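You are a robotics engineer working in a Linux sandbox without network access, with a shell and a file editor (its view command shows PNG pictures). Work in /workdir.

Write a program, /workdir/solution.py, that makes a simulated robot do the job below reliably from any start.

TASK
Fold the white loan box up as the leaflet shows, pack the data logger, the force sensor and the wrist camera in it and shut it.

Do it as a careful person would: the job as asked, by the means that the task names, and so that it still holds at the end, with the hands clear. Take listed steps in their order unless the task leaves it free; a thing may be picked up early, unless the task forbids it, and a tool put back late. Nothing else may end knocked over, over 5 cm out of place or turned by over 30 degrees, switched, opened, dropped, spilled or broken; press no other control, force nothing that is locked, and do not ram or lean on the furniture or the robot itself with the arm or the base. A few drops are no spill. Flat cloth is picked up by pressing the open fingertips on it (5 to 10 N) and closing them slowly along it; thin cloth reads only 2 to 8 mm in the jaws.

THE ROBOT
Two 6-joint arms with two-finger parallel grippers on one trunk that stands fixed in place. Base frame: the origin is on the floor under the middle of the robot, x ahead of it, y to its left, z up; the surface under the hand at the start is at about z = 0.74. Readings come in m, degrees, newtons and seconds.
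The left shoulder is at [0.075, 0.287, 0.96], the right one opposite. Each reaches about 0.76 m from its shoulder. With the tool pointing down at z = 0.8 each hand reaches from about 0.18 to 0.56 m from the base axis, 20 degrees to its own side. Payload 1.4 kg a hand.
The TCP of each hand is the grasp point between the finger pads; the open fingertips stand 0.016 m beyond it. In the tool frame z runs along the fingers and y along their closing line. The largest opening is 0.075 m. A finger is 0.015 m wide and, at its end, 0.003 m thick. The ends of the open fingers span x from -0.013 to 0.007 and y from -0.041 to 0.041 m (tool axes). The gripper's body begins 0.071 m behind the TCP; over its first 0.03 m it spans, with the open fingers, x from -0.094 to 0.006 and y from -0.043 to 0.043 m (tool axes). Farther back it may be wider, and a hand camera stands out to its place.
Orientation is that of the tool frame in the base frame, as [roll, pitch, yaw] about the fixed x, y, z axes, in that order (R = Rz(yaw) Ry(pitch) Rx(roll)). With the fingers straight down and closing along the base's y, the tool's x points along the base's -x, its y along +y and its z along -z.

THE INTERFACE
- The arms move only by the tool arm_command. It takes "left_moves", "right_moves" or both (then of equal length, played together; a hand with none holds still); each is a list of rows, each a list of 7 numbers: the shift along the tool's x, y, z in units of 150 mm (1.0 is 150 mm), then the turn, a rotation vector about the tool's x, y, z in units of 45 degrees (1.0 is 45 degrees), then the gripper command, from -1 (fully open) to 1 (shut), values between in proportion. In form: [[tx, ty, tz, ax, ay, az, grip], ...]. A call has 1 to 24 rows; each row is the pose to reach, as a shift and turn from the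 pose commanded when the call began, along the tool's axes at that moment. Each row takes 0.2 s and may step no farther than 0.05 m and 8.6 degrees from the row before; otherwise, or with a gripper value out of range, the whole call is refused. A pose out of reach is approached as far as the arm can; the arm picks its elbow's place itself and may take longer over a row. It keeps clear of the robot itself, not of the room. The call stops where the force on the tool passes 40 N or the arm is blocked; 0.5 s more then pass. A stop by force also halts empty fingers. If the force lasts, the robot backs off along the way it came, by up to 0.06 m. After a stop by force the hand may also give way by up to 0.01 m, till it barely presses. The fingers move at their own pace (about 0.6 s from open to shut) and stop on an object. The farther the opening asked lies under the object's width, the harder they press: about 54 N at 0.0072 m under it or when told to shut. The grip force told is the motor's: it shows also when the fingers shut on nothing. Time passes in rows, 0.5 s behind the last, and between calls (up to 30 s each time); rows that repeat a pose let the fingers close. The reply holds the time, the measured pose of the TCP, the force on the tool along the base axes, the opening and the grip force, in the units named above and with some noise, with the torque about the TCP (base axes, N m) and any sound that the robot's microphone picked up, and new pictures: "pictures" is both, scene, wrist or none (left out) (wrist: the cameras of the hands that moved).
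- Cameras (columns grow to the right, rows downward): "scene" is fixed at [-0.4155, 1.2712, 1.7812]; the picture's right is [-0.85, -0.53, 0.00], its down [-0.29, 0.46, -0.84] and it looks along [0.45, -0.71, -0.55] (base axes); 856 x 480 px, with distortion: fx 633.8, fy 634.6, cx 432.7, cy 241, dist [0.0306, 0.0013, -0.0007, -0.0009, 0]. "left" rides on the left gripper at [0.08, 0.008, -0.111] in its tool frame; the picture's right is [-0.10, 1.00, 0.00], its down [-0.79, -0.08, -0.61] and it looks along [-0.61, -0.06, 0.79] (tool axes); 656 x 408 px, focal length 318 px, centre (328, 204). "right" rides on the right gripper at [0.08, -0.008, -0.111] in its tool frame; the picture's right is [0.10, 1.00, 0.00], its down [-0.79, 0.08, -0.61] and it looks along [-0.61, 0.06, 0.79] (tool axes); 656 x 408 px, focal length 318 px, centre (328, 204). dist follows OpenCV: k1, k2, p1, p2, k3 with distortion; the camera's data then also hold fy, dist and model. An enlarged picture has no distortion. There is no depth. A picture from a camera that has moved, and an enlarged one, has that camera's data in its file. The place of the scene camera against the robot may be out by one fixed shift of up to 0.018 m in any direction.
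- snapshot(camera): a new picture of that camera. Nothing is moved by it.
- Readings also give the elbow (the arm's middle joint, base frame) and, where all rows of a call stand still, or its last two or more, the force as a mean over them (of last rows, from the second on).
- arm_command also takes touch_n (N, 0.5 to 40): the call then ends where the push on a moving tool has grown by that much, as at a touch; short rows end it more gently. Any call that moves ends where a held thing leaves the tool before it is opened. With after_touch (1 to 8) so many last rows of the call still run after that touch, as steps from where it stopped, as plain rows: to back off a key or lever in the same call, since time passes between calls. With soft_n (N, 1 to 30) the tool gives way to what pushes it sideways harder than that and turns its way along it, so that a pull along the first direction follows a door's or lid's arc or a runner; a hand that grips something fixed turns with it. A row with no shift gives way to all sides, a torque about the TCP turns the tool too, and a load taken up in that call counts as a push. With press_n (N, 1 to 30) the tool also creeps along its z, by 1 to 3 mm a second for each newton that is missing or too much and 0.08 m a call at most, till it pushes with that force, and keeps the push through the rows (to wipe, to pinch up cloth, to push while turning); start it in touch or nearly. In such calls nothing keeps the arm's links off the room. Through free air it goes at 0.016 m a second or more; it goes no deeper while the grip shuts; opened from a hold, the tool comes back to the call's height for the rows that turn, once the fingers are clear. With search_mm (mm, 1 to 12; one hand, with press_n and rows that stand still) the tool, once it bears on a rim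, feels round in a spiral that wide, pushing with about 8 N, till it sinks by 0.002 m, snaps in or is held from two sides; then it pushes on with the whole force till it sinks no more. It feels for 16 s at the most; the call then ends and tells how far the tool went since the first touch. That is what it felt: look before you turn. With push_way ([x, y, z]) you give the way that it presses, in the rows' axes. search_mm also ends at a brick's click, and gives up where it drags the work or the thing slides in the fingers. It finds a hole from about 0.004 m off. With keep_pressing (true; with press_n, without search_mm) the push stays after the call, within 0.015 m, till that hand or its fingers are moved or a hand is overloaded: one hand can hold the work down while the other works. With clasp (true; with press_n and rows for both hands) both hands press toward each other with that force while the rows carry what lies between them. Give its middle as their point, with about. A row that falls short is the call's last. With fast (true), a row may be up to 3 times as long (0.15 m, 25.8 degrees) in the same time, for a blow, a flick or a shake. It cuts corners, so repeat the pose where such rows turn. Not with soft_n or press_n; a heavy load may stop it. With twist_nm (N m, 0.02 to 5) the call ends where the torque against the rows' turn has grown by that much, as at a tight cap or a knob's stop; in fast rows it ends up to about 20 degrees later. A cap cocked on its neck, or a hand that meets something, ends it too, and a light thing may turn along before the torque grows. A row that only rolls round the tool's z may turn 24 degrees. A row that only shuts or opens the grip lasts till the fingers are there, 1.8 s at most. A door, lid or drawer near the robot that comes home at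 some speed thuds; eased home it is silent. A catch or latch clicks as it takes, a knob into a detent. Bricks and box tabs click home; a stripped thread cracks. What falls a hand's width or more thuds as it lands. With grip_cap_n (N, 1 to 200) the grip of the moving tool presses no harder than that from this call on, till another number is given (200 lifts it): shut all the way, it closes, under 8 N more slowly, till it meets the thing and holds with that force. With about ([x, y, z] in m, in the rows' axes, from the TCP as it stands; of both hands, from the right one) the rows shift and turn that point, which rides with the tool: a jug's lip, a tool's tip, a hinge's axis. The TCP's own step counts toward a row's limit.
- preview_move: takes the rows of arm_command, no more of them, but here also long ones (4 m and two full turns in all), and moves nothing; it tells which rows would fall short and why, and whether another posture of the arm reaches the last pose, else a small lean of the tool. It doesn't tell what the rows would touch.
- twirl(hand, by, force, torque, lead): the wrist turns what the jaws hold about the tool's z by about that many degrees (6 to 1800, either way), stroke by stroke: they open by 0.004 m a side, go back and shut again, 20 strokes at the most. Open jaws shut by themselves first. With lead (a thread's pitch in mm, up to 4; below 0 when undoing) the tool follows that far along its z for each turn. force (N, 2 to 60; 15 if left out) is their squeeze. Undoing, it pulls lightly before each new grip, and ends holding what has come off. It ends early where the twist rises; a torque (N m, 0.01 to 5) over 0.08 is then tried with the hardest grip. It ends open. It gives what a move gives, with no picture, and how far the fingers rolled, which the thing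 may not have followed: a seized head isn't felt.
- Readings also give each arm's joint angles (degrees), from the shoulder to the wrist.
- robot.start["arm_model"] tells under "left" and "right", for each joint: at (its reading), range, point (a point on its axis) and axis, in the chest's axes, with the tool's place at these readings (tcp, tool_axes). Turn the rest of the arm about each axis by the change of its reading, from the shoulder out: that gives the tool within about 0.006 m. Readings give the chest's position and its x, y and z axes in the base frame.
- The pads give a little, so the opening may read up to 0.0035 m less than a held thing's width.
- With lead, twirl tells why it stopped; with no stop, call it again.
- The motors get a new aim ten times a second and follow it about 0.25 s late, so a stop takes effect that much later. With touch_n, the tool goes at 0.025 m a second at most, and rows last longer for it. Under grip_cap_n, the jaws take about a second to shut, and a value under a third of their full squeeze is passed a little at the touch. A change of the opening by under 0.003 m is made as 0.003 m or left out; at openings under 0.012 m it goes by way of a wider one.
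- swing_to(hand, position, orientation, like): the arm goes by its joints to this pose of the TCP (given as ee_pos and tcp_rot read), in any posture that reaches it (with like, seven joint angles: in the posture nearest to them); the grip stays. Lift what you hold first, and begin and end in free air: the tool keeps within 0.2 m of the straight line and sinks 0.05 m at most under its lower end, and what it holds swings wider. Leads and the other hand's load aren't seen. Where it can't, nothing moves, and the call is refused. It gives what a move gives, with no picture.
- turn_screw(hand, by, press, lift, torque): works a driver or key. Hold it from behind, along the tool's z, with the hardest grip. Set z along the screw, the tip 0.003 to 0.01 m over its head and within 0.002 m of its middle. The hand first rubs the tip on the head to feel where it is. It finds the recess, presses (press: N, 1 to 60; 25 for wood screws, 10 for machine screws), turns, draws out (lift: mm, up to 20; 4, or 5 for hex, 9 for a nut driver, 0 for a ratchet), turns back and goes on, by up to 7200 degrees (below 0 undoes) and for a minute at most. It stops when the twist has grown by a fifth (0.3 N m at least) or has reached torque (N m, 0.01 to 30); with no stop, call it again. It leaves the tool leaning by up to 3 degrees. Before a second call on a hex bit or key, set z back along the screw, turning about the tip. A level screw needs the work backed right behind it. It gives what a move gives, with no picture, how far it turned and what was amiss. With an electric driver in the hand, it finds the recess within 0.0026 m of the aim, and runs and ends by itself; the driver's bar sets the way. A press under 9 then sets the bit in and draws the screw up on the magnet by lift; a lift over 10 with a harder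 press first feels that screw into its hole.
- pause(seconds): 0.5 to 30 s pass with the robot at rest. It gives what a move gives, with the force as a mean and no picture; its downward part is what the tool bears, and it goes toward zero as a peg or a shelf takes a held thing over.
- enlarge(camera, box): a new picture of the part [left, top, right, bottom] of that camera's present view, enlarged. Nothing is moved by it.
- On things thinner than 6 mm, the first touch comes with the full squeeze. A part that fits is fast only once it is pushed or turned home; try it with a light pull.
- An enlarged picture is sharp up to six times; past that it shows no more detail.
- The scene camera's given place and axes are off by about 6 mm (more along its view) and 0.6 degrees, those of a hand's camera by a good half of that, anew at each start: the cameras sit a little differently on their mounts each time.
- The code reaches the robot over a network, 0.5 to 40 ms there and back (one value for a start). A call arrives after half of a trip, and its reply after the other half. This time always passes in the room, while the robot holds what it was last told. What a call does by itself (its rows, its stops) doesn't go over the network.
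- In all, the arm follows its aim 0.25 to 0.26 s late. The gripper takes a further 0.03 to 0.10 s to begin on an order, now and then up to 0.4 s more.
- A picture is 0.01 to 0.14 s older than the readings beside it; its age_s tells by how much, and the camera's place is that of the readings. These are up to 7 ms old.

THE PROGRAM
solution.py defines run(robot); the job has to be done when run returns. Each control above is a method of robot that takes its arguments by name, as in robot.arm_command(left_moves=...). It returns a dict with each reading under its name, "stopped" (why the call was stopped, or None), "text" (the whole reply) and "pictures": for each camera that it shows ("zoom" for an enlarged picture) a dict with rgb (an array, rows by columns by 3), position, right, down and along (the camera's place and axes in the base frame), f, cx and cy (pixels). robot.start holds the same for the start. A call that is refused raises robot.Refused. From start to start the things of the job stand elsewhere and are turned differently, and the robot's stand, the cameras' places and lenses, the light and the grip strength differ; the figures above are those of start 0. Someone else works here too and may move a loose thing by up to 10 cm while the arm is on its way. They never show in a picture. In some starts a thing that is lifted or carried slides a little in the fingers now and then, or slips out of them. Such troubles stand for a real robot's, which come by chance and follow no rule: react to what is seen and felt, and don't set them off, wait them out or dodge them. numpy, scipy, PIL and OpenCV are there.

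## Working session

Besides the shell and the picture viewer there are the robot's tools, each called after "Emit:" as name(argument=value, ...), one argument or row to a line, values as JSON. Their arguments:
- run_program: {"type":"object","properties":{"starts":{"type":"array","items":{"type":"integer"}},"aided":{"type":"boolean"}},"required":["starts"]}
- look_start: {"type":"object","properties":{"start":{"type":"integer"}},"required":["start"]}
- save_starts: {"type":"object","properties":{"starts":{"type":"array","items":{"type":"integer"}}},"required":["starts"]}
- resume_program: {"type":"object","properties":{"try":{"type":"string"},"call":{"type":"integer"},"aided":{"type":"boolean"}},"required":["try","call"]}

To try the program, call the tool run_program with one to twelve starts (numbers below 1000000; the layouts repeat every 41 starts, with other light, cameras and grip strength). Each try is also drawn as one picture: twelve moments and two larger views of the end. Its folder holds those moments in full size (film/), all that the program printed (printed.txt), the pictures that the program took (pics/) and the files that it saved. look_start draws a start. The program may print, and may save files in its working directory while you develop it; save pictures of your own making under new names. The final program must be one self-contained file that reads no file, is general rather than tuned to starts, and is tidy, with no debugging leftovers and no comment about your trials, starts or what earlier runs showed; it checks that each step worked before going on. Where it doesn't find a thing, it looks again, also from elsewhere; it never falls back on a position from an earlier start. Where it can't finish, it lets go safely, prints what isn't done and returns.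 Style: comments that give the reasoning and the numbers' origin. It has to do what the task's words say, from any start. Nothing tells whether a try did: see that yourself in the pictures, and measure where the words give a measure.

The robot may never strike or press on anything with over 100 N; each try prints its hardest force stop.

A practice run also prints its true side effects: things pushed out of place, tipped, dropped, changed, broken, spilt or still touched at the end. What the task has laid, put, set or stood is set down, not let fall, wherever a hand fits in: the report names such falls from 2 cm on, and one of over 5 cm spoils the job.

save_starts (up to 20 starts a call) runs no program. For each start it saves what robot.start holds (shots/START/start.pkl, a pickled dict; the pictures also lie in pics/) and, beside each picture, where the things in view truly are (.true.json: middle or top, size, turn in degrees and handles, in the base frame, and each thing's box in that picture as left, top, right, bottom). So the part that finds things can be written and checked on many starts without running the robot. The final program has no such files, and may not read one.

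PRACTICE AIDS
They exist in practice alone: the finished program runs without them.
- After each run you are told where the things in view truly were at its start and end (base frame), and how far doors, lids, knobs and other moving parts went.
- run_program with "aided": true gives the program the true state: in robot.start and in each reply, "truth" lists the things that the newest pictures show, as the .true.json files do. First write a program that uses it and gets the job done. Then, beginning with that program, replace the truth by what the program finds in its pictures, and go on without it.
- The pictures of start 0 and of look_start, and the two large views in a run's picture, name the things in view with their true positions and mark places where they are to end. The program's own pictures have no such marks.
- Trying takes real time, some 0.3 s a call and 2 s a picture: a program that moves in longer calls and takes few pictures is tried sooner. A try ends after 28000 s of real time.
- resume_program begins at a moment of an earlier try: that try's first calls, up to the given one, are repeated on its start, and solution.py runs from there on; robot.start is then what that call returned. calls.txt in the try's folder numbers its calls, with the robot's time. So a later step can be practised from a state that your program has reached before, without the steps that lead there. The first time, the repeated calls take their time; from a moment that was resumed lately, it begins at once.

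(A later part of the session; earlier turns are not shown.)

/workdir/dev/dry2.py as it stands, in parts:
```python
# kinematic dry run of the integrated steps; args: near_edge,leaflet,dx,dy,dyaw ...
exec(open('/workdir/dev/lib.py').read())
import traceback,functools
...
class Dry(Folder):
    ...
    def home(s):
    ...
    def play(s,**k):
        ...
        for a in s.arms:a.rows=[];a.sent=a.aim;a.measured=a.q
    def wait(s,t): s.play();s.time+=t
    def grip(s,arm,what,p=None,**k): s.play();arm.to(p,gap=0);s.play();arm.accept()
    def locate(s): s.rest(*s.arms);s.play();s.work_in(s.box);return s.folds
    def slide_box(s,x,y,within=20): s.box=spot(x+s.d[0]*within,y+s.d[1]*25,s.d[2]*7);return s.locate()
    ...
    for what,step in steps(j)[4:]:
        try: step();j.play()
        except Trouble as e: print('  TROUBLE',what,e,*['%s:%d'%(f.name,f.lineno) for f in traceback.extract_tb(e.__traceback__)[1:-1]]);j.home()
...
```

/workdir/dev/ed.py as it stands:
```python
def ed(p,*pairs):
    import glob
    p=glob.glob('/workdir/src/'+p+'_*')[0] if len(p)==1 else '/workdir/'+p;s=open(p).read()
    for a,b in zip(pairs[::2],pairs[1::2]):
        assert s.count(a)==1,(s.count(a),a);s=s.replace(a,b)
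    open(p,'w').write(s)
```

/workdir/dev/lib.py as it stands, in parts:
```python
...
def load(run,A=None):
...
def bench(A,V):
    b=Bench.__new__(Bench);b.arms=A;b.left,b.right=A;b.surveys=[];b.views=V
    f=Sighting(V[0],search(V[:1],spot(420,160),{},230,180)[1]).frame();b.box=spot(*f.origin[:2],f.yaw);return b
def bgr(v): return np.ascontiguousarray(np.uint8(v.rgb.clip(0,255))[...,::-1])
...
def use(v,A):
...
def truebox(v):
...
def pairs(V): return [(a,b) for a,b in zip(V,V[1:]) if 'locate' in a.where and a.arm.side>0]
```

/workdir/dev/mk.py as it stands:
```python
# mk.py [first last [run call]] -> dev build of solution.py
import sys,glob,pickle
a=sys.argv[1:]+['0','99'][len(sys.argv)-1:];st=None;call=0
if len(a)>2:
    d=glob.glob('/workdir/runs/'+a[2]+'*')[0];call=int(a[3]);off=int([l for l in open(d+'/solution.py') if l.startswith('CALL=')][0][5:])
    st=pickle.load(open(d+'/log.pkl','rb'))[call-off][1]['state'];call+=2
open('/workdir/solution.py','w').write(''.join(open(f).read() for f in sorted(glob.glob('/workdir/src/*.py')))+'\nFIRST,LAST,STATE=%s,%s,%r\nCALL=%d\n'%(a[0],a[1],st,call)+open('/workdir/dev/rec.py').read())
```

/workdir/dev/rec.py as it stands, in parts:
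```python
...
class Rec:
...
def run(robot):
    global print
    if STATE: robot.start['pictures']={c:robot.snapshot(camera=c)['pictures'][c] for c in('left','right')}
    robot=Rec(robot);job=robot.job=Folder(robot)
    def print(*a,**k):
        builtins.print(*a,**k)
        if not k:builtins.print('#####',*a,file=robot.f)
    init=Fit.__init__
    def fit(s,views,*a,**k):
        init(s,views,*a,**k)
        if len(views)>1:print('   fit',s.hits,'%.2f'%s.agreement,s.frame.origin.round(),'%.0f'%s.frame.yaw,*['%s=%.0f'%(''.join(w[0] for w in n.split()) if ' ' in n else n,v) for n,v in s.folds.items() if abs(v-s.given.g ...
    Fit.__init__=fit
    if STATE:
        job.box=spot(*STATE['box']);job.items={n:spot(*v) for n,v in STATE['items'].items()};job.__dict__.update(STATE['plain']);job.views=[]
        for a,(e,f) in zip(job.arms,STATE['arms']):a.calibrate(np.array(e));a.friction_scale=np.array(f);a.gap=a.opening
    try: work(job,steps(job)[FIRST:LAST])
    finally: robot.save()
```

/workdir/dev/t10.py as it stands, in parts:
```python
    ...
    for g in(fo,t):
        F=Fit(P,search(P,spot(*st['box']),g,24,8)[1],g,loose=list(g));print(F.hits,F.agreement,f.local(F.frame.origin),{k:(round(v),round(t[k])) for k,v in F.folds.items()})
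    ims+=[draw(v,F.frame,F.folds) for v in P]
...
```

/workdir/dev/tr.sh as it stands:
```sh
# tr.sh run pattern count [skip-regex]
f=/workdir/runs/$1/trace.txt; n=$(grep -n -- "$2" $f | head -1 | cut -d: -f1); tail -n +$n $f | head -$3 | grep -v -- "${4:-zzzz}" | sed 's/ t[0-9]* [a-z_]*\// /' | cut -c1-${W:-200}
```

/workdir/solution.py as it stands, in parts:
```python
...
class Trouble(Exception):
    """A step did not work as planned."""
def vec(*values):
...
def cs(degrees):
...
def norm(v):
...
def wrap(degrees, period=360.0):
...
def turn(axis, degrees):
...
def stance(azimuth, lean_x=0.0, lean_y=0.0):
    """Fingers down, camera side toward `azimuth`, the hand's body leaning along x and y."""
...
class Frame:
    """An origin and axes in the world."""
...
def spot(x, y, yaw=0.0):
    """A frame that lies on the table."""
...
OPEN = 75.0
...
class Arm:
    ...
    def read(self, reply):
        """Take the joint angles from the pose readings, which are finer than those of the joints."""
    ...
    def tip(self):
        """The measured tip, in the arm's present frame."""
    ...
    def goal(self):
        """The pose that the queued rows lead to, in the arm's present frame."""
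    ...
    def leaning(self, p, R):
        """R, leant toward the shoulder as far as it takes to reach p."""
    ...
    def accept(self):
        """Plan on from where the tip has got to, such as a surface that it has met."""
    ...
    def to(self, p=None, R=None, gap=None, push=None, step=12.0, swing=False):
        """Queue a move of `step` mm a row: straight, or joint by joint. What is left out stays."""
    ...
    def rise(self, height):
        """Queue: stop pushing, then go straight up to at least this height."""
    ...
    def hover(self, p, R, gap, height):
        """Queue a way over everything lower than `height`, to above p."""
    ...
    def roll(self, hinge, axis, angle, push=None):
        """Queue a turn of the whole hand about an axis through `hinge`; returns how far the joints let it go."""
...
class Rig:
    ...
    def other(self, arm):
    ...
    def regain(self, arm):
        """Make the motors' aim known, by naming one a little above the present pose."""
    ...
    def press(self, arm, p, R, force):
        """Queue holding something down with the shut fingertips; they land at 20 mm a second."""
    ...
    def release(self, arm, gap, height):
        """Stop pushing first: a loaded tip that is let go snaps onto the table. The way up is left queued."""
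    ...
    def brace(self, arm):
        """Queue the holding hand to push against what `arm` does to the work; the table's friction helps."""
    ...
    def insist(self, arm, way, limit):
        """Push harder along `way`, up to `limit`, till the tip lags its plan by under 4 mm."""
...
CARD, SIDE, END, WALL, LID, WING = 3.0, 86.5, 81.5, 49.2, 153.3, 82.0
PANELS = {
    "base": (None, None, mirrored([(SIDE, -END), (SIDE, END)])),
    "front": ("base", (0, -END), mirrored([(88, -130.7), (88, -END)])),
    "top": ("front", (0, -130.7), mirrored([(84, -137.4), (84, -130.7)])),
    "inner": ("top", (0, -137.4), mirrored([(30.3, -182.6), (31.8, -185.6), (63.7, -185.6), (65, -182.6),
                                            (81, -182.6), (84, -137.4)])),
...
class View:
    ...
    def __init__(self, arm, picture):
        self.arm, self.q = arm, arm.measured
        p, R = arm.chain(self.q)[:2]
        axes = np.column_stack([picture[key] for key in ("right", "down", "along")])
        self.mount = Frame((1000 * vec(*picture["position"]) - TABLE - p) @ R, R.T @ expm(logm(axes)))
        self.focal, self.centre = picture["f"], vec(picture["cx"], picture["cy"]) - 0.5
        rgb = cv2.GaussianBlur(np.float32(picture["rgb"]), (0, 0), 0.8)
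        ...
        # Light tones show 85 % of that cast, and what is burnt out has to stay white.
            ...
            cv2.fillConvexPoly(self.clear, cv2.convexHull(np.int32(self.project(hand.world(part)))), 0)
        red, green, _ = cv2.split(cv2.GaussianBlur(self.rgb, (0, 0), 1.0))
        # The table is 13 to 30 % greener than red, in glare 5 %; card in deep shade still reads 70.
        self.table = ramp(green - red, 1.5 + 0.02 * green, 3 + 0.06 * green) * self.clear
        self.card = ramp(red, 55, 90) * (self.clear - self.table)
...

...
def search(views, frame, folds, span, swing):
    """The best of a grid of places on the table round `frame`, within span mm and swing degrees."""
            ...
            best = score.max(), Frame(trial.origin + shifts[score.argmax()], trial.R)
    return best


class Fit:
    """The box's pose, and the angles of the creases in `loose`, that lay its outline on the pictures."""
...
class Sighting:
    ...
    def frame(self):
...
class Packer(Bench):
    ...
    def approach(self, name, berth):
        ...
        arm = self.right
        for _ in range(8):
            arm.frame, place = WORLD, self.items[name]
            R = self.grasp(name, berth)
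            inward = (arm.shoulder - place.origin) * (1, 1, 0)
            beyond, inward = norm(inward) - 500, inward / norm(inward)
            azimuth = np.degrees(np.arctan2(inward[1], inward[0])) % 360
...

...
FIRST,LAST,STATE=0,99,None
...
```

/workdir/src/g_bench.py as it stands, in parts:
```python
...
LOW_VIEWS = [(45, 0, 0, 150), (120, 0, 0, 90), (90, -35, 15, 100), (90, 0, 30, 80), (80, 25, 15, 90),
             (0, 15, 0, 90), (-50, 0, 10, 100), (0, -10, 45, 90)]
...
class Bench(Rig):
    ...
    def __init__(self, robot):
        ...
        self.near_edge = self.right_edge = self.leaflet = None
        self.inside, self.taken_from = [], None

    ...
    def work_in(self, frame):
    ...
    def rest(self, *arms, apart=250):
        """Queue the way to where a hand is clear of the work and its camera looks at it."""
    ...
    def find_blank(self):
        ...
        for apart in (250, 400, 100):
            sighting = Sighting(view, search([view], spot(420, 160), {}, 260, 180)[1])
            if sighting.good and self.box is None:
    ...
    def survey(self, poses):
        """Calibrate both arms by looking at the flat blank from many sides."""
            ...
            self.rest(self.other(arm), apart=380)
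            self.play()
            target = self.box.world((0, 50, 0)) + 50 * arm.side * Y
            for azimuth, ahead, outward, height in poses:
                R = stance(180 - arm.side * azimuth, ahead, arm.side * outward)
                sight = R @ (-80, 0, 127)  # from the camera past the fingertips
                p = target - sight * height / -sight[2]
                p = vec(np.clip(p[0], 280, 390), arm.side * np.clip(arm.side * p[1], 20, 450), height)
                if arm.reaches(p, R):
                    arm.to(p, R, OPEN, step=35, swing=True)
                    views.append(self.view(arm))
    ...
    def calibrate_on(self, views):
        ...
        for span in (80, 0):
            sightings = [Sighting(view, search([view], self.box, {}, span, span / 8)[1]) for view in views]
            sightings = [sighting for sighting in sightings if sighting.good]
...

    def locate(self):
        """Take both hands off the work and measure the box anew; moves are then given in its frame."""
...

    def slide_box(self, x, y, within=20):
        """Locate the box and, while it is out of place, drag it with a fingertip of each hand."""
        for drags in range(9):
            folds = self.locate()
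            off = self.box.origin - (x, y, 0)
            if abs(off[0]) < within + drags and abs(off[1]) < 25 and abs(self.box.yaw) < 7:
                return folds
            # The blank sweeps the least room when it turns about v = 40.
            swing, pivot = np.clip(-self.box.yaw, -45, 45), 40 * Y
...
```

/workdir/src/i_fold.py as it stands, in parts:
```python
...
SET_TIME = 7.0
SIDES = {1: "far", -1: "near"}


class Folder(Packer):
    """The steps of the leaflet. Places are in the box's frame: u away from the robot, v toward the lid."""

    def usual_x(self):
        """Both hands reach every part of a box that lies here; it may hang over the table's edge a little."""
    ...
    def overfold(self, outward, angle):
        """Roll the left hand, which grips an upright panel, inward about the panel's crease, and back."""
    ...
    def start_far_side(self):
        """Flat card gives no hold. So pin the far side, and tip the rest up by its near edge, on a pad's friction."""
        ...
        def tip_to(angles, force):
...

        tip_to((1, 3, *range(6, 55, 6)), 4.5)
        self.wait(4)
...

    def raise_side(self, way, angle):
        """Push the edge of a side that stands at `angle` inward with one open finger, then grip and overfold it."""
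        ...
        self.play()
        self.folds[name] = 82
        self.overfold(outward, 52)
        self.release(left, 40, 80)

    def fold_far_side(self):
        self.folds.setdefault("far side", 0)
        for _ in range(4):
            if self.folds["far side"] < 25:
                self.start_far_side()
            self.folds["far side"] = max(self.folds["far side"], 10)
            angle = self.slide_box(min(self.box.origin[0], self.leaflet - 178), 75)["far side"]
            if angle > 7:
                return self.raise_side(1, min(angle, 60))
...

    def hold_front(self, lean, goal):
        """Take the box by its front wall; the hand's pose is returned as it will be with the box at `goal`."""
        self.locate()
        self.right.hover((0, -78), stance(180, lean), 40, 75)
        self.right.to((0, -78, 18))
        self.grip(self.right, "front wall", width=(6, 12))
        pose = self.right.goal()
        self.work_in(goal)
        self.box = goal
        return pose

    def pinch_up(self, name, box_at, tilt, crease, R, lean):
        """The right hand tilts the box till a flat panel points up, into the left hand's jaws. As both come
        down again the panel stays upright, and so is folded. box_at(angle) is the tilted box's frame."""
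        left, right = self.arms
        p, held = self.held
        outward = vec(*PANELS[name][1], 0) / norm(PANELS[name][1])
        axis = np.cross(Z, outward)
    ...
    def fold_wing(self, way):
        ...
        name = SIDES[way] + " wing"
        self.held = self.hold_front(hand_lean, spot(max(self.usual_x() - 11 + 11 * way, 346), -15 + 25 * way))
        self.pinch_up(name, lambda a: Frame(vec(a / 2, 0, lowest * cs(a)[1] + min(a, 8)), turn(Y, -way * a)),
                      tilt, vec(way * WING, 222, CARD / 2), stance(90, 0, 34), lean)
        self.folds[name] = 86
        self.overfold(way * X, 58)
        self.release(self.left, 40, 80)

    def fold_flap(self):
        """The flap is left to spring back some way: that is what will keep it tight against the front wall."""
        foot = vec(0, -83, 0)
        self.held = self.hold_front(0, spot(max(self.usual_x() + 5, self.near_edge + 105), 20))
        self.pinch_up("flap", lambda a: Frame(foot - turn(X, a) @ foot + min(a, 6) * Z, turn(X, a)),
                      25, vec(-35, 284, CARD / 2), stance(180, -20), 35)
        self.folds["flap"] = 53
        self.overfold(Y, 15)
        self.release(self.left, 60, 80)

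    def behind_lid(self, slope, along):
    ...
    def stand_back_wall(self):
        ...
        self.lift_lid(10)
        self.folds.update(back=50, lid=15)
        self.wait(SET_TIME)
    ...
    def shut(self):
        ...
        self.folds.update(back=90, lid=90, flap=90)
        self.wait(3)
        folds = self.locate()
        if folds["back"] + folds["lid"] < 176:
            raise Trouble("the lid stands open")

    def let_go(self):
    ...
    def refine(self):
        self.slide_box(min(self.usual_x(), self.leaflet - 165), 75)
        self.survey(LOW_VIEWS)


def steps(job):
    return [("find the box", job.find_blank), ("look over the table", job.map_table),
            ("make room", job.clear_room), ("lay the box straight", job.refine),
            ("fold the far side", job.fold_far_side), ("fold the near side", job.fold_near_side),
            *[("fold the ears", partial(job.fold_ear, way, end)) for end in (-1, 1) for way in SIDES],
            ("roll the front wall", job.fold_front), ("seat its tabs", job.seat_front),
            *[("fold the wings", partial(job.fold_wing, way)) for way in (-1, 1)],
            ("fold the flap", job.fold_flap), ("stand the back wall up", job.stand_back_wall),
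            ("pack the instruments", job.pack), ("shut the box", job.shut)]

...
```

View /tmp/m.png

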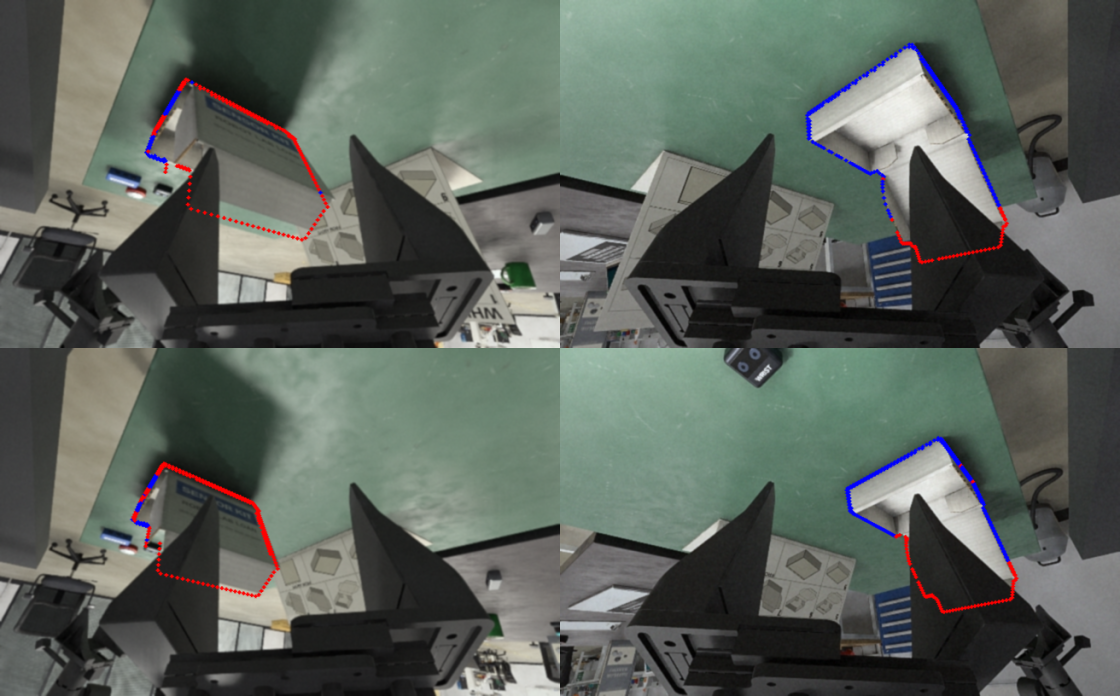

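```bash
cd /workdir; python3 - <<'E'
exec(open('dev/ed.py').read())
s=open('src/g_bench.py').read();a=s.index('    def locate(self)');b=s.index('    def slide_box')
s=s[:a]+'''    def look_at_box(self, apart):
        """Views from both hands at rest. The raised lid's outside mirrors the table's green, so then only one."""
        if self.glance[0] != (self.reply["clock"], apart):
            self.rest(*self.arms, apart=apart)
            self.play()
            for arm in self.arms:
                if arm.lost or norm(arm.tip() - arm.goal()[0]) > 10:
                    self.regain(arm)
            views = [self.view(arm) for arm in self.arms]
            self.glance = (self.reply["clock"], apart), views
        for view in self.glance[1] if self.folds else ():
            view.bare = self.near_edge + 15, self.leaflet - 15
        return self.glance[1][self.folds.get("back", 0) > 0:]

    def locate(self, *shapes):
        """Take both hands off the work and measure the box anew; moves are then given in its frame.

        Returns the creases' measured angles. If one of `shapes` fits clearly better than self.folds, it counts."""
        shapes = [self.folds] + [{**self.folds, **shape} for shape in shapes if shape.items() - self.folds.items()]
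        for apart in (250, 350):
            views = self.look_at_box(apart)
            for span, swing in ((24, 8), (130, 42)):
                fits = [Fit(views, search(views, self.box, folds, span, swing), folds, loose=list(folds))
                        for folds in shapes]
                fit = min(fits, key=lambda fit: (fit.hits < 60, fit.against - 8 * (fit is fits[0])))
                if fit.hits >= 60 and fit.agreement > 0.88:
                    self.box, self.folds = spot(*fit.frame.origin[:2], fit.frame.yaw), fit.given
                    self.work_in(self.box)
                    return {name: fit.folds.get(name, 0.0) for name in PANELS}
        raise Trouble("the box is not seen in the shape that it should have")

'''+s[b:]
s=s.replace('260, 180)[1])','260, 180))').replace('span, span / 8)[1])','span, span / 8))').replace('self.inside, self.taken_from = [], None','self.inside, self.taken_from, self.glance = [], None, (None, [])')
open('src/g_bench.py','w').write(s)
ed('e','    return best\n','    return best[1]\n',
'''        red, green, _ = cv2.split(cv2.GaussianBlur(self.rgb, (0, 0), 1.0))''','''        red, green, blue = cv2.split(cv2.GaussianBlur(self.rgb, (0, 0), 1.0))''',
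'3 + 0.06 * green) * self.clear','3 + 0.06 * green) * (blue < 1.1 * green + 5) * self.clear')
s=open('src/i_fold.py').read()
a=s.index('    def fold_far_side');b=s.index('    def hold_front')
s=s[:a]+'''    def fold_side(self, way):
        name = SIDES[way] + " side"
        angle = self.locate(*({name: angle} for angle in (0, 20, 52, 82)))[name]
        if angle > 70:
            return DONE
        if angle < 9:
            self.folds[name] = 15
            return self.start_far_side() if way > 0 else self.start_near_side()
        x = min(self.box.origin[0], self.leaflet - 178) if way > 0 else self.usual_x() + 5
        return self.raise_side(way, np.clip(self.slide_box(x, 70)[name], 10, 60))

    def fold_ear(self, way, end):
        """Grip the ear and twist it about its upright crease, while the other hand holds the far end down."""
        arm = self.left if end > 0 else self.right
        name, spin = f"{SIDES[way]} {'back' if end > 0 else 'front'} ear", way * end
        if self.locate({name: 0}, {name: 40})[name] > 60:
            return DONE
        self.slide_box(self.usual_x() - 5, 45)
        self.press(self.other(arm), (0, -120 if end > 0 else 160, CARD), stance(180 + 50 * end, 0, -28 * end), 12)
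        # Taken at 30 degrees already, the ear leaves the wrist a twist that is within its range.
        crease, azimuth = vec(way * 89, end * 78.3, 0), 90 * end + 30 * spin
        p = crease + vec(*45 * vec(*cs(azimuth)), 35)
        R = stance(180 + wrap(azimuth + 55 * spin, 180) - 55 * spin)
        arm.hover(p + 6 * way * X, arm.leaning(p + (6 * way, 0, 35), R), 70, 70)
        arm.to(p + 6 * way * X, R)
        self.grip(arm, name, p)
        self.folds[name] = 40
        arm.roll(crease, spin * Z, 115)
        self.wait(SET_TIME)
        if arm.opening < 0.8:
            raise Trouble(f"the {name} has slipped out of the jaws")
        self.folds[name] = 84
        arm.roll(crease, spin * Z, -55)
        return self.release(arm, 30, 75)

    def hold_far_side(self):
        self.left.hover((92, 48), stance(90, 0, 30), 45, 80)
        self.left.to((92, 48, 22))
        self.grip(self.left, "far side", (88, 48, 22))

    def leave_far_side(self):
        self.release(self.left, 40, 0)
        self.left.to(self.left.goal()[0] + (0, 30, 60))
        self.rest(self.left)

    def lead(self, place, lean, gap, push=(0, 0)):
        """Queue the right hand, leaning toward -v, so that its upper or leading fingertip comes to (v, z)."""
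        self.right.to(vec(0, *(place - gap / 2 * vec(*cs(lean)))), turn(X, lean) @ stance(180, -10), gap,
                      vec(0, *push), step=8)

    def swing_front(self, angles, gap, force):
        """Turn front wall, top and inner wall as one, by a fingertip 16 mm from their end."""
        for angle in angles:
            c, s = cs(angle)
            self.lead(vec(-END - 88 * c - 4 * s, CARD / 2 + 88 * s - 4 * c), 55 - angle / 18,
                      np.interp(angle, (60, 90), (1, gap)), (force * s, force * c))
        self.brace(self.right)
        self.play()

    def raise_front(self):
        """Lift the box so that a finger fits under its front, and bend that up till it stays half raised."""
        left, right = self.arms
        self.hold_far_side()
        p, R = left.goal()
        left.to(p + 45 * Z, turn(X, -4) @ R)
        self.play()
        right.hover((0, -215), turn(X, 55) @ stance(180, -10), 1, 50)
        right.to((0, -215, 10))
        right.to((0, -163, 10))
        self.play()
        left.to(p, R, step=8)
        left.to(push=-14 * Z)
        self.play()
        self.folds["front"] = 50
        self.swing_front(range(15, 46, 5), 1, 3)
        self.swing_front(range(50, 96, 5), 1, 3)
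        self.wait(SET_TIME)
        self.swing_front(range(85, 29, -5), 1, 0)
        right.to((0, -215, 60))
        self.leave_far_side()

    def roll_front(self, curled):
        """One finger rolls the wall over the ears while the other keeps it upright; then both squeeze it shut."""
        left, right = self.arms
        self.hold_far_side()
        left.to(push=-14 * Z)
        right.hover((0, -215), turn(X, 55) @ stance(180, -10), OPEN if curled else 1, 70)
        self.play()
        if curled:  # it has sprung open again: the upper finger passes over it
            self.lead(vec(-100, 90), 55, OPEN)
            self.lead(vec(-42, 97), 55, OPEN, (4, 0))
        else:
            self.swing_front(range(30, 91, 5), 45, 2)
        self.folds.update(CURLED)
        for angle in range(70 if curled else 10, 141, 10):
            (c, s), lean = cs(angle), np.interp(angle, (0, 70, 90, 135, 160), (50, 40, 30, 5, 0))
            place = vec(-END, 50.7) + 6.7 * vec(*cs(90 - angle / 2)) + 32 * vec(s, c) + 2.5 * vec(-c, s)
            c, s = cs(angle - 12)  # the card lags behind the finger, which must not slide toward the crease
            self.lead(place, lean, (place[0] + 86) / cs(lean)[0] if angle >= 70 else 47, (max(7 * c, 4), -8 * s))
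            if angle % 30 == 0:
                self.brace(right)
                self.insist(right, vec(0, max(c, 0), -s) / norm((max(c, 0), s)), 14)
        # The tabs jam on the base unless the squeeze comes low down, and the card gives way only slowly.
        gap = 28
        for _ in range(4):
            right.to((0, gap / 2 - 85.5, 12), stance(180, -10), gap, vec(0, 2, -10), step=4)
            self.wait(2)
            right.to(push=0 * Z)
            self.brace(right)
            right.to((0, -78, 12), gap=7)
            self.wait(3)
            if right.opening < 12:
                break
            gap = right.opening + 6
            right.to(gap=gap)
        self.folds.update(ROLLED)
        self.clicks = 0
        self.leave_far_side()
        self.click_tabs()

    def click_tabs(self):
        """Tilting the squeezed double wall inward shears the inner wall down, which drives its tabs home."""
        self.play()
        self.right.accept()
        p, R = self.right.goal()
        for tilt in (18, 25):
            if self.clicks < 2:
                self.right.to(p - tilt * Y, turn(X, -tilt) @ R, push=-7 * Z)
                self.wait(1)
        self.right.to(p, R, push=0 * Z)
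        self.release(self.right, 40, 75)

    def fold_front(self):
        """Both tabs have to be heard clicking into their slots."""
        folds = self.locate(*(dict(front=angle, top=0, inner=0) for angle in (0, 25, 50)), CURLED,
                            dict(CURLED, front=20))
        if self.folds.get("front", 0) < ROLLED["front"]:
            self.slide_box(self.usual_x(), 60)
            curled = folds["top"] + folds["inner"] > 40
            return self.roll_front(curled) if folds["front"] > 35 or curled else self.raise_front()
        if self.clicks < 2:
            self.hold_front(-10, 12)
            return self.click_tabs()
        self.press_front()
        return DONE

    def press_front(self):
        """A push on the wall's top sinks its tabs fully."""
        self.press(self.right, (0, -76, 52), stance(260, 0, -5), 24)
        self.play()

'''+s[b:]
open('src/i_fold.py','w').write(s)
ed('i','''SIDES = {1: "far", -1: "near"}
''','''SIDES = {1: "far", -1: "near"}
# The front wall's creases when it has sprung open again, and when it is rolled shut, which squares the sides.
CURLED = dict(front=50, top=50, inner=35)
ROLLED = {"front": 89, "top": 81, "inner": 98, "far side": 89, "near side": 89}
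DONE = True  # what a step returns when it sees its work done; till then it is called again
''',
'''    def raise_side(self, way, angle):''','''    def start_near_side(self):
        """The far side is now a handle: with the near side pinned, tip the box about the near crease."""
        left, right = self.arms
        self.slide_box(max(380, self.near_edge + 135), 55, within=12)
        self.press(right, (-112, -55, CARD), stance(265, 2, -30), 14)
        self.play()
        left.hover((90, 50), left.leaning(vec(90, 50, 75), stance(90, 0, 40)), 45, 75)
        left.to((90, 50, 32))
        self.grip(left, "far side", (SIDE, 50, 32))
        self.folds["near side"] = 20
        crease = left.goal()[0] * (1, 1, 0) + (-2 * SIDE, 0, CARD / 2)
        tipped = -left.roll(crease, Y, -60)
        self.wait(6)
        left.roll(crease, Y, tipped - 25)
        self.play()
        right.rise(60)
        self.play()
        left.roll(crease, Y, 25)
        self.release(left, 40, 80)

    def raise_side(self, way, angle):''',
'''            self.folds[name] = 15
''','',
'''        tip_to((1, 3, *range''','''        self.folds["far side"] = 20
        tip_to((1, 3, *range''',
'''        self.folds[name] = 82
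        self.overfold(outward, 52)
''','''        self.folds[name] = 52
        self.overfold(outward, 52)
        self.folds[name] = 82
''',
'''    def hold_front(self, lean, goal):
        """Take the box by its front wall; the hand's pose is returned as it will be with the box at `goal`."""
        self.locate()
        self.right.hover((0, -78), stance(180, lean), 40, 75)
        self.right.to((0, -78, 18))
        self.grip(self.right, "front wall", width=(6, 12))
        pose = self.right.goal()
        self.work_in(goal)
        self.box = goal
        return pose

    def pinch_up(self, name, box_at, tilt, crease, R, lean):
''','''    def hold_front(self, lean, height=18):
        """Take the box by its double front wall, which reads 8.5 mm in the jaws."""
        self.right.hover((0, -78), stance(180, lean), 40, 75)
        self.right.to((0, -78, height), step=8)
        self.grip(self.right, "front wall", width=(6, 13))

    def pinch_up(self, name, place, box_at, tilt, crease, R, lean):
''','''and so is folded. box_at(angle) is the tilted box's frame."""
        left, right = self.arms
        p, held = self.held
''','''and so is folded. The box ends at `place`; box_at(angle) is its
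        frame on the way, as seen from there."""
        left, right = self.arms
        p, held = right.goal()
        self.box = place
        self.work_in(place)
''',
'''        self.held = self.hold_front(hand_lean, spot(max(self.usual_x() - 11 + 11 * way, 346), -15 + 25 * way))
        self.pinch_up(name, lambda a: Frame(vec(a / 2, 0, lowest * cs(a)[1] + min(a, 8)), turn(Y, -way * a)),
                      tilt, vec(way * WING, 222, CARD / 2), stance(90, 0, 34), lean)
        self.folds[name] = 86
        self.overfold(way * X, 58)
        self.release(self.left, 40, 80)
''','''        self.locate({name: 0}, {name: 45})
        if self.folds.get(name, 0) > 80:
            return DONE
        self.hold_front(hand_lean)
        self.pinch_up(name, spot(max(self.usual_x() - 11 + 11 * way, 346), -15 + 25 * way),
                      lambda a: Frame(vec(a / 2, 0, lowest * cs(a)[1] + min(a, 8)), turn(Y, -way * a)),
                      tilt, vec(way * WING, 222, CARD / 2), stance(90, 0, 34), lean)
        self.folds[name] = 45
        self.overfold(way * X, 58)
        self.folds[name] = 86
        return self.release(self.left, 40, 80)
''','''        foot = vec(0, -83, 0)
        self.held = self.hold_front(0, spot(max(self.usual_x() + 5, self.near_edge + 105), 20))
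        self.pinch_up("flap", lambda a: Frame(foot - turn(X, a) @ foot + min(a, 6) * Z, turn(X, a)),
                      25, vec(-35, 284, CARD / 2), stance(180, -20), 35)
        self.folds["flap"] = 53
        self.overfold(Y, 15)
        self.release(self.left, 60, 80)
''','''        self.locate({"flap": 0})
        if self.folds.get("flap"):
            return DONE
        foot = vec(0, -83, 0)
        self.hold_front(0)
        self.pinch_up("flap", spot(max(self.usual_x() + 5, self.near_edge + 105), 20),
                      lambda a: Frame(foot - turn(X, a) @ foot + min(a, 6) * Z, turn(X, a)),
                      25, vec(-35, 284, CARD / 2), stance(180, -20), 35)
        self.overfold(Y, 15)
        self.folds["flap"] = 56
        return self.release(self.left, 60, 80)
''','''        self.locate()
        right.hover((0, -78), stance(180), 40, 75)
        right.to((0, -78, 18))
        self.grip(right, "front wall", width=(6, 12))
''','''        if self.locate(dict(back=0, lid=0), dict(back=20, lid=10))["back"] > 30:
            return DONE
        self.hold_front(0)
''','self.folds.update(back=50, lid=15)','self.folds.update(back=45, lid=12)',
'''        self.play()
        self.release(right, 40, 75)

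    def shut(self):
        left, right = self.arms
''','''        self.play()
        return self.release(right, 40, 75)

    def shut(self):
        left, right = self.arms
        folds = self.locate(*(dict(back=back, lid=lid, flap=60) for back, lid in ((50, 15), (52, 35), (52, 52))))
        if folds["back"] + folds["lid"] > 176:
            return DONE
''','''        self.wait(3)
        folds = self.locate()
        if folds["back"] + folds["lid"] < 176:
            raise Trouble("the lid stands open")
''','''        return self.wait(3)
''','''        self.survey(LOW_VIEWS)
''','''        self.survey(LOW_VIEWS)


def once(action):
    """A step for an action that checks its own result."""
    return lambda: action() or DONE
''','''    return [("find the box", job.find_blank), ("look over the table", job.map_table),
            ("make room", job.clear_room), ("lay the box straight", job.refine),
            ("fold the far side", job.fold_far_side), ("fold the near side", job.fold_near_side),
''','''    return [("find the box", once(job.find_blank)), ("look over the table", once(job.map_table)),
            ("make room", once(job.clear_room)), ("lay the box straight", once(job.refine)),
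            *[("fold the sides", partial(job.fold_side, way)) for way in SIDES],
''','''job.fold_front), ("seat its tabs", job.seat_front),''','job.fold_front),','("pack the instruments", job.pack)','("pack the instruments", once(job.pack))',
'''        for _ in range(4):
            try:
                step()
                job.play()
                break
''','''        for _ in range(8):
            try:
                if step():
                    break
''')
# dev tools
ed('dev/dry2.py','def locate(s): s.rest(*s.arms);s.play();s.work_in(s.box);return s.folds','def locate(s,*o): s.rest(*s.arms);s.play();s.work_in(s.box);return {n:s.folds.get(n,0) for n in PANELS}',
'try: step();j.play()','try: step() or step() or step();j.play()','def wait(s,t): s.play();s.time+=t','def wait(s,t): s.play();s.time+=t;s.right.opening=9 if s.right.gap==7 else 75')
open('dev/mk.py','w').write('''# mk.py [first last [runglob pattern]] -> dev build of solution.py; pattern: resume just before the first call made in that function
import sys,glob,pickle
a=sys.argv[1:]+['0','99'][len(sys.argv)-1:];st={}
for d in sorted(glob.glob('/workdir/runs/'+a[2])) if len(a)>2 else ():
    log=pickle.load(open(d+'/log.pkl','rb'));off=log[0][1].get('offset',0)
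    i=int(a[3])-off if a[3].isdigit() else next((i-1 for i,(n,r) in enumerate(log) if a[3] in r['where']),None)
    if i is None: continue
    state=log[min(i+1,len(log)-1)][1]['state']
    while 'clock' not in log[i][1]: i-=1
    st[log[i][1]['clock']]=(state,i+off+2);print(d.split('/')[-1],i+off)
open('/workdir/solution.py','w').write(''.join(open(f).read() for f in sorted(glob.glob('/workdir/src/*.py')))+'\\nFIRST,LAST,STATES=%s,%s,%r\\n'%(a[0],a[1],st)+open('/workdir/dev/rec.py').read())
''')
ed('dev/rec.py','''    global print
''','''    global print,CALL
    STATE,CALL=STATES[min(STATES,key=lambda c:abs(c-robot.start['clock']))] if robot.start['clock']>5 else (None,0);robot.start['offset']=CALL
''','steps(job)[FIRST:LAST]','steps(job)[FIRST*bool(STATE):LAST]',
"if len(views)>1:print('   fit',s.hits,'%.2f'%s.agreement,","if s.given or len(views)>1:print('   fit',s.hits,s.against,*['%s:%d'%(n,v) for n,v in s.given.items() if job.folds.get(n)!=v],")
for f in('t9','t10'):
    s=open('dev/%s.py'%f).read().replace('24,8)[1]','24,8)');open('dev/%s.py'%f,'w').write(s)
ed('dev/lib.py','230,180)[1]','230,180)')
E
python3 dev/dry2.py 220,600,0,0,0 330,720,0,0,0 220,600,1,1,1 220,600,-1,-1,-1; python3 dev/mk.py
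```

```text
220,600,0,0,0
330,720,0,0,0
220,600,1,1,1
220,600,-1,-1,-1
  CLOSE joint 1 fold_side:143 start_near_side:94
time 577.8000000000002
```

```bash
cd /workdir; cat > dev/t11.py <<'E'
exec(open('/workdir/dev/lib.py').read())
for run in sys.argv[1:]:
    A,V=load(run);last=None;print(run)
    for P in pairs(V):
        use(P[0],A);st=P[0].state;fo=st['plain']['folds'];f,t=truebox(P[0])
        if not fo or fo.get('back'): continue
        for v in P:v.bare=st['plain']['near_edge']+15,st['plain']['leaflet']-15
        n=list(fo)[-1]
        H=[{n:a} for a in((0,20,52,82) if 'side' in n else (0,40,84) if n!='flap' else (0,56))]
        if n=='inner':H=[dict(front=a,top=0,inner=0) for a in(0,25,50)]+[CURLED,dict(CURLED,front=20),ROLLED]
        key=(n,[round(t.get(k,-1)/5) for k in H[0]])
        if key==last: continue
        last=key;t0=time.time()
        F=[Fit(P,search(P,f,{**fo,**h},24,8),{**fo,**h},loose=list(fo)) for h in H]
        print('  ',n,[round(t.get(k,-1)) for k in H[0]],*['%d/%d%s'%(x.hits,x.against,[round(x.folds[k]) for k in H[0]]) for x in F],'%.1fs'%(time.time()-t0))
E
python3 dev/t11.py 065_start7 065_start4 065_start23 064_start7
```

```text
065_start7
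   far side [0] 228/0[0] 227/0[0] 150/30[82] 150/28[84] 0.8s
   far side [19] 240/0[17] 235/0[18] 162/24[70] 180/26[72] 0.8s
   near side [1] 219/0[0] 223/0[2] 200/5[52] 201/187[84] 0.9s
   near side [18] 227/0[16] 222/0[18] 213/8[48] 208/187[88] 0.9s
   near side [81] 203/16[0] 203/27[20] 203/12[58] 310/1[81] 0.9s
   far front ear [86] 299/22[-1] 320/6[42] 323/0[83] 0.7s
   near front ear [85] 350/5[0] 323/1[43] 333/0[84] 0.8s
   far back ear [85] 273/7[2] 281/0[40] 282/0[84] 0.8s
   near back ear [85] 317/0[2] 293/0[40] 275/0[82] 0.8s
   inner [51, 43, 48] 161/67[-4, -3, -2] 158/53[25, 0, 0] 163/30[48, -2, 0] 167/9[48, 53, 38] 158/42[25, 58, 42] 186/14[85, 81, 98] 1.9s
   inner [6, 51, 48] 211/48[11, 5, 4] 206/55[20, -2, -2] 201/83[52, 4, 3] 201/93[51, 57, 42] 241/1[20, 58, 41] 210/89[90, 81, 98] 1.9s
   inner [16, 51, 48] 241/59[0, -2, -1] 254/36[24, 4, 3] 244/76[53, 1, 1] 247/49[49, 56, 41] 301/2[21, 59, 40] 241/58[87, 81, 98] 2.0s
065_start4
   far side [0] 348/0[0] 346/0[0] 275/30[83] 275/29[84] 0.8s
   far side [11] 341/0[10] 341/0[11] 278/30[75] 282/30[76] 0.8s
   near side [1] 297/0[0] 294/0[1] 198/27[52] 198/184[87] 0.9s
   near side [21] 303/0[19] 298/0[19] 229/27[30] 214/192[90] 0.8s
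   near side [82] 215/95[0] 211/88[20] 208/9[54] 302/2[81] 0.9s
   far front ear [85] 271/23[3] 284/7[40] 284/4[81] 0.7s
   near front ear [86] 315/6[-1] 309/0[44] 305/0[84] 0.7s
   far back ear [85] 268/9[3] 285/0[41] 288/0[84] 0.7s
   near back ear [85] 293/0[2] 264/0[40] 255/0[84] 0.8s
   inner [44, 2, 0] 168/92[-5, -3, -2] 188/51[41, 6, 6] 197/55[45, 2, 3] 156/105[51, 58, 42] 177/74[16, 44, 30] 168/82[91, 81, 98] 1.7s
065_start23
   far side [0] 337/0[0] 337/0[0] 281/28[86] 273/28[86] 0.7s
   far side [11] 334/0[10] 333/0[10] 264/28[77] 267/27[79] 0.8s
   near side [1] 304/0[1] 304/0[2] 205/6[52] 210/187[90] 0.9s
   near side [22] 316/0[19] 315/0[20] 304/0[21] 226/191[90] 0.9s
   near side [82] 220/100[0] 218/90[20] 221/12[55] 299/1[83] 0.9s
   far front ear [85] 289/22[4] 296/8[41] 311/2[82] 0.7s
   near front ear [86] 294/5[0] 290/0[43] 268/0[81] 0.8s
   far back ear [85] 259/11[4] 276/0[40] 277/0[84] 0.8s
   near back ear [85] 306/0[2] 299/0[40] 294/0[84] 0.9s
   inner [90, 78, 101] 254/69[-3, -2, -2] 214/52[25, 0, 0] 274/39[52, 0, 0] 333/0[86, 58, 35] 228/70[20, 50, 35] 339/0[90, 81, 98] 2.0s
   inner [89, 85, 94] 282/69[-3, -2, -2] 265/51[29, 0, 0] 282/37[51, 0, 0] 295/28[58, 65, 46] 256/68[20, 50, 35] 347/0[91, 82, 98] 2.0s
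   near wing [86] 268/41[0] 295/25[41] 304/2[81] 1.0s
   far wing [86] 269/27[-8] 265/36[40] 283/2[87] 1.1s
   flap [59] 296/24[0] 303/1[59] 0.7s
064_start7
   far side [0] 229/0[0] 227/0[0] 113/53[70] 142/26[82] 0.8s
   far side [19] 230/0[17] 230/0[18] 180/25[71] 180/26[72] 0.8s
   near side [1] 201/0[0] 207/0[2] 191/13[52] 190/185[88] 0.8s
   near side [17] 232/0[16] 233/0[17] 218/11[52] 216/190[84] 0.9s
   near side [81] 220/39[0] 216/86[20] 213/23[56] 306/15[84] 0.9s
   far front ear [85] 292/22[5] 308/7[39] 318/2[86] 0.7s
   near front ear [86] 264/5[3] 265/1[45] 271/0[77] 0.7s
   far back ear [85] 249/9[3] 261/0[41] 262/0[84] 0.8s
   near back ear [85] 280/0[2] 272/0[40] 250/0[82] 0.8s
   inner [90, 77, 102] 237/62[-1, -1, -1] 195/55[26, 0, 0] 245/42[51, 0, 0] 224/43[60, 61, 44] 197/68[20, 50, 35] 319/0[91, 81, 98] 1.9s
   inner [90, 80, 99] 233/65[-1, -1, -1] 215/56[28, 0, 0] 243/37[52, 1, 0] 327/0[85, 60, 34] 211/70[20, 50, 35] 314/0[90, 82, 98] 1.9s
   inner [89, 85, 94] 262/68[-1, -1, -1] 232/52[28, 0, 0] 277/38[52, 1, 0] 239/49[55, 64, 46] 226/70[20, 50, 35] 346/0[88, 74, 97] 1.9s
   near wing [70] 337/40[0] 345/3[64] 380/4[80] 1.0s
   far wing [86] 255/24[0] 272/5[74] 263/4[80] 1.0s
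   flap [59] 272/25[2] 298/4[64] 0.8s
```

```bash
cd /workdir; python3 - <<'E'
exec(open('dev/ed.py').read())
ed('i','''        if self.folds.get("front", 0) < ROLLED["front"]:
''','''        if folds["front"] < 72:
''','''        if self.clicks < 2:
            self.hold_front(-10, 12)''','''        self.folds.update(ROLLED)
        if self.clicks < 2:
            self.hold_front(-10, 12)''','''        self.locate({name: 0}, {name: 45})
        if self.folds.get(name, 0) > 80:
''','''        if self.locate({name: 0}, {name: 45})[name] > 68:
''','''            right.to(gap=gap)
        self.folds.update(ROLLED)
''','''            right.to(gap=gap)
        else:
            raise Trouble("the inner wall does not go down")
        self.folds.update(ROLLED)
''','''        self.folds.update(CURLED)
''','''        self.folds.update(CURLED)
        self.clicks = 0
''','''        self.clicks = 0
        self.leave_far_side()''','''        self.leave_far_side()''')
E
python3 dev/dry2.py 220,600,0,0,0; python3 dev/mk.py; dev/tr.sh 065_start23 "take/grip" 32 "zzz" | grep -B8 -A1 "####"
```

```text
220,600,0,0,0
time 575.8000000000002
73 put r[383 -321 4] e[-2 -1 -1] F[0 0 2] o41.5 |[6 4 1] 1/0
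74 release r[383 -321 4] e[-2 -1 -1] F[-1 -1 5] o41.5 |[6 4 1] 1/0
75 release r[385 -321 4] e[0 -1 -1] F[0 0 0] o53.6 |[6 4 1] 1/0
76 put r[387 -321 80] e[2 -1 0] F[0 -1 0] o53.6 |[6 4 1] 1/0
77 view |[6 4 1] 1/0
80 take r[467 -271 28] e[-1 -2 0] F[-2 -1 2] o74.7 |[6 4 1] 1/0
81 take r[468 -271 6] e[-1 -2 0] F[1 0 1] o74.7 |[6 4 1] 1/0
82 grip r[467 -270 4] e[-2 -1 -2] F[-1 0 1] o0.0 |[6 4 1] 1/0
##### Could not make room: the force sensor is not in the jaws, which read 0.0 mm
84 regain |[6 4 1] 1/0
```

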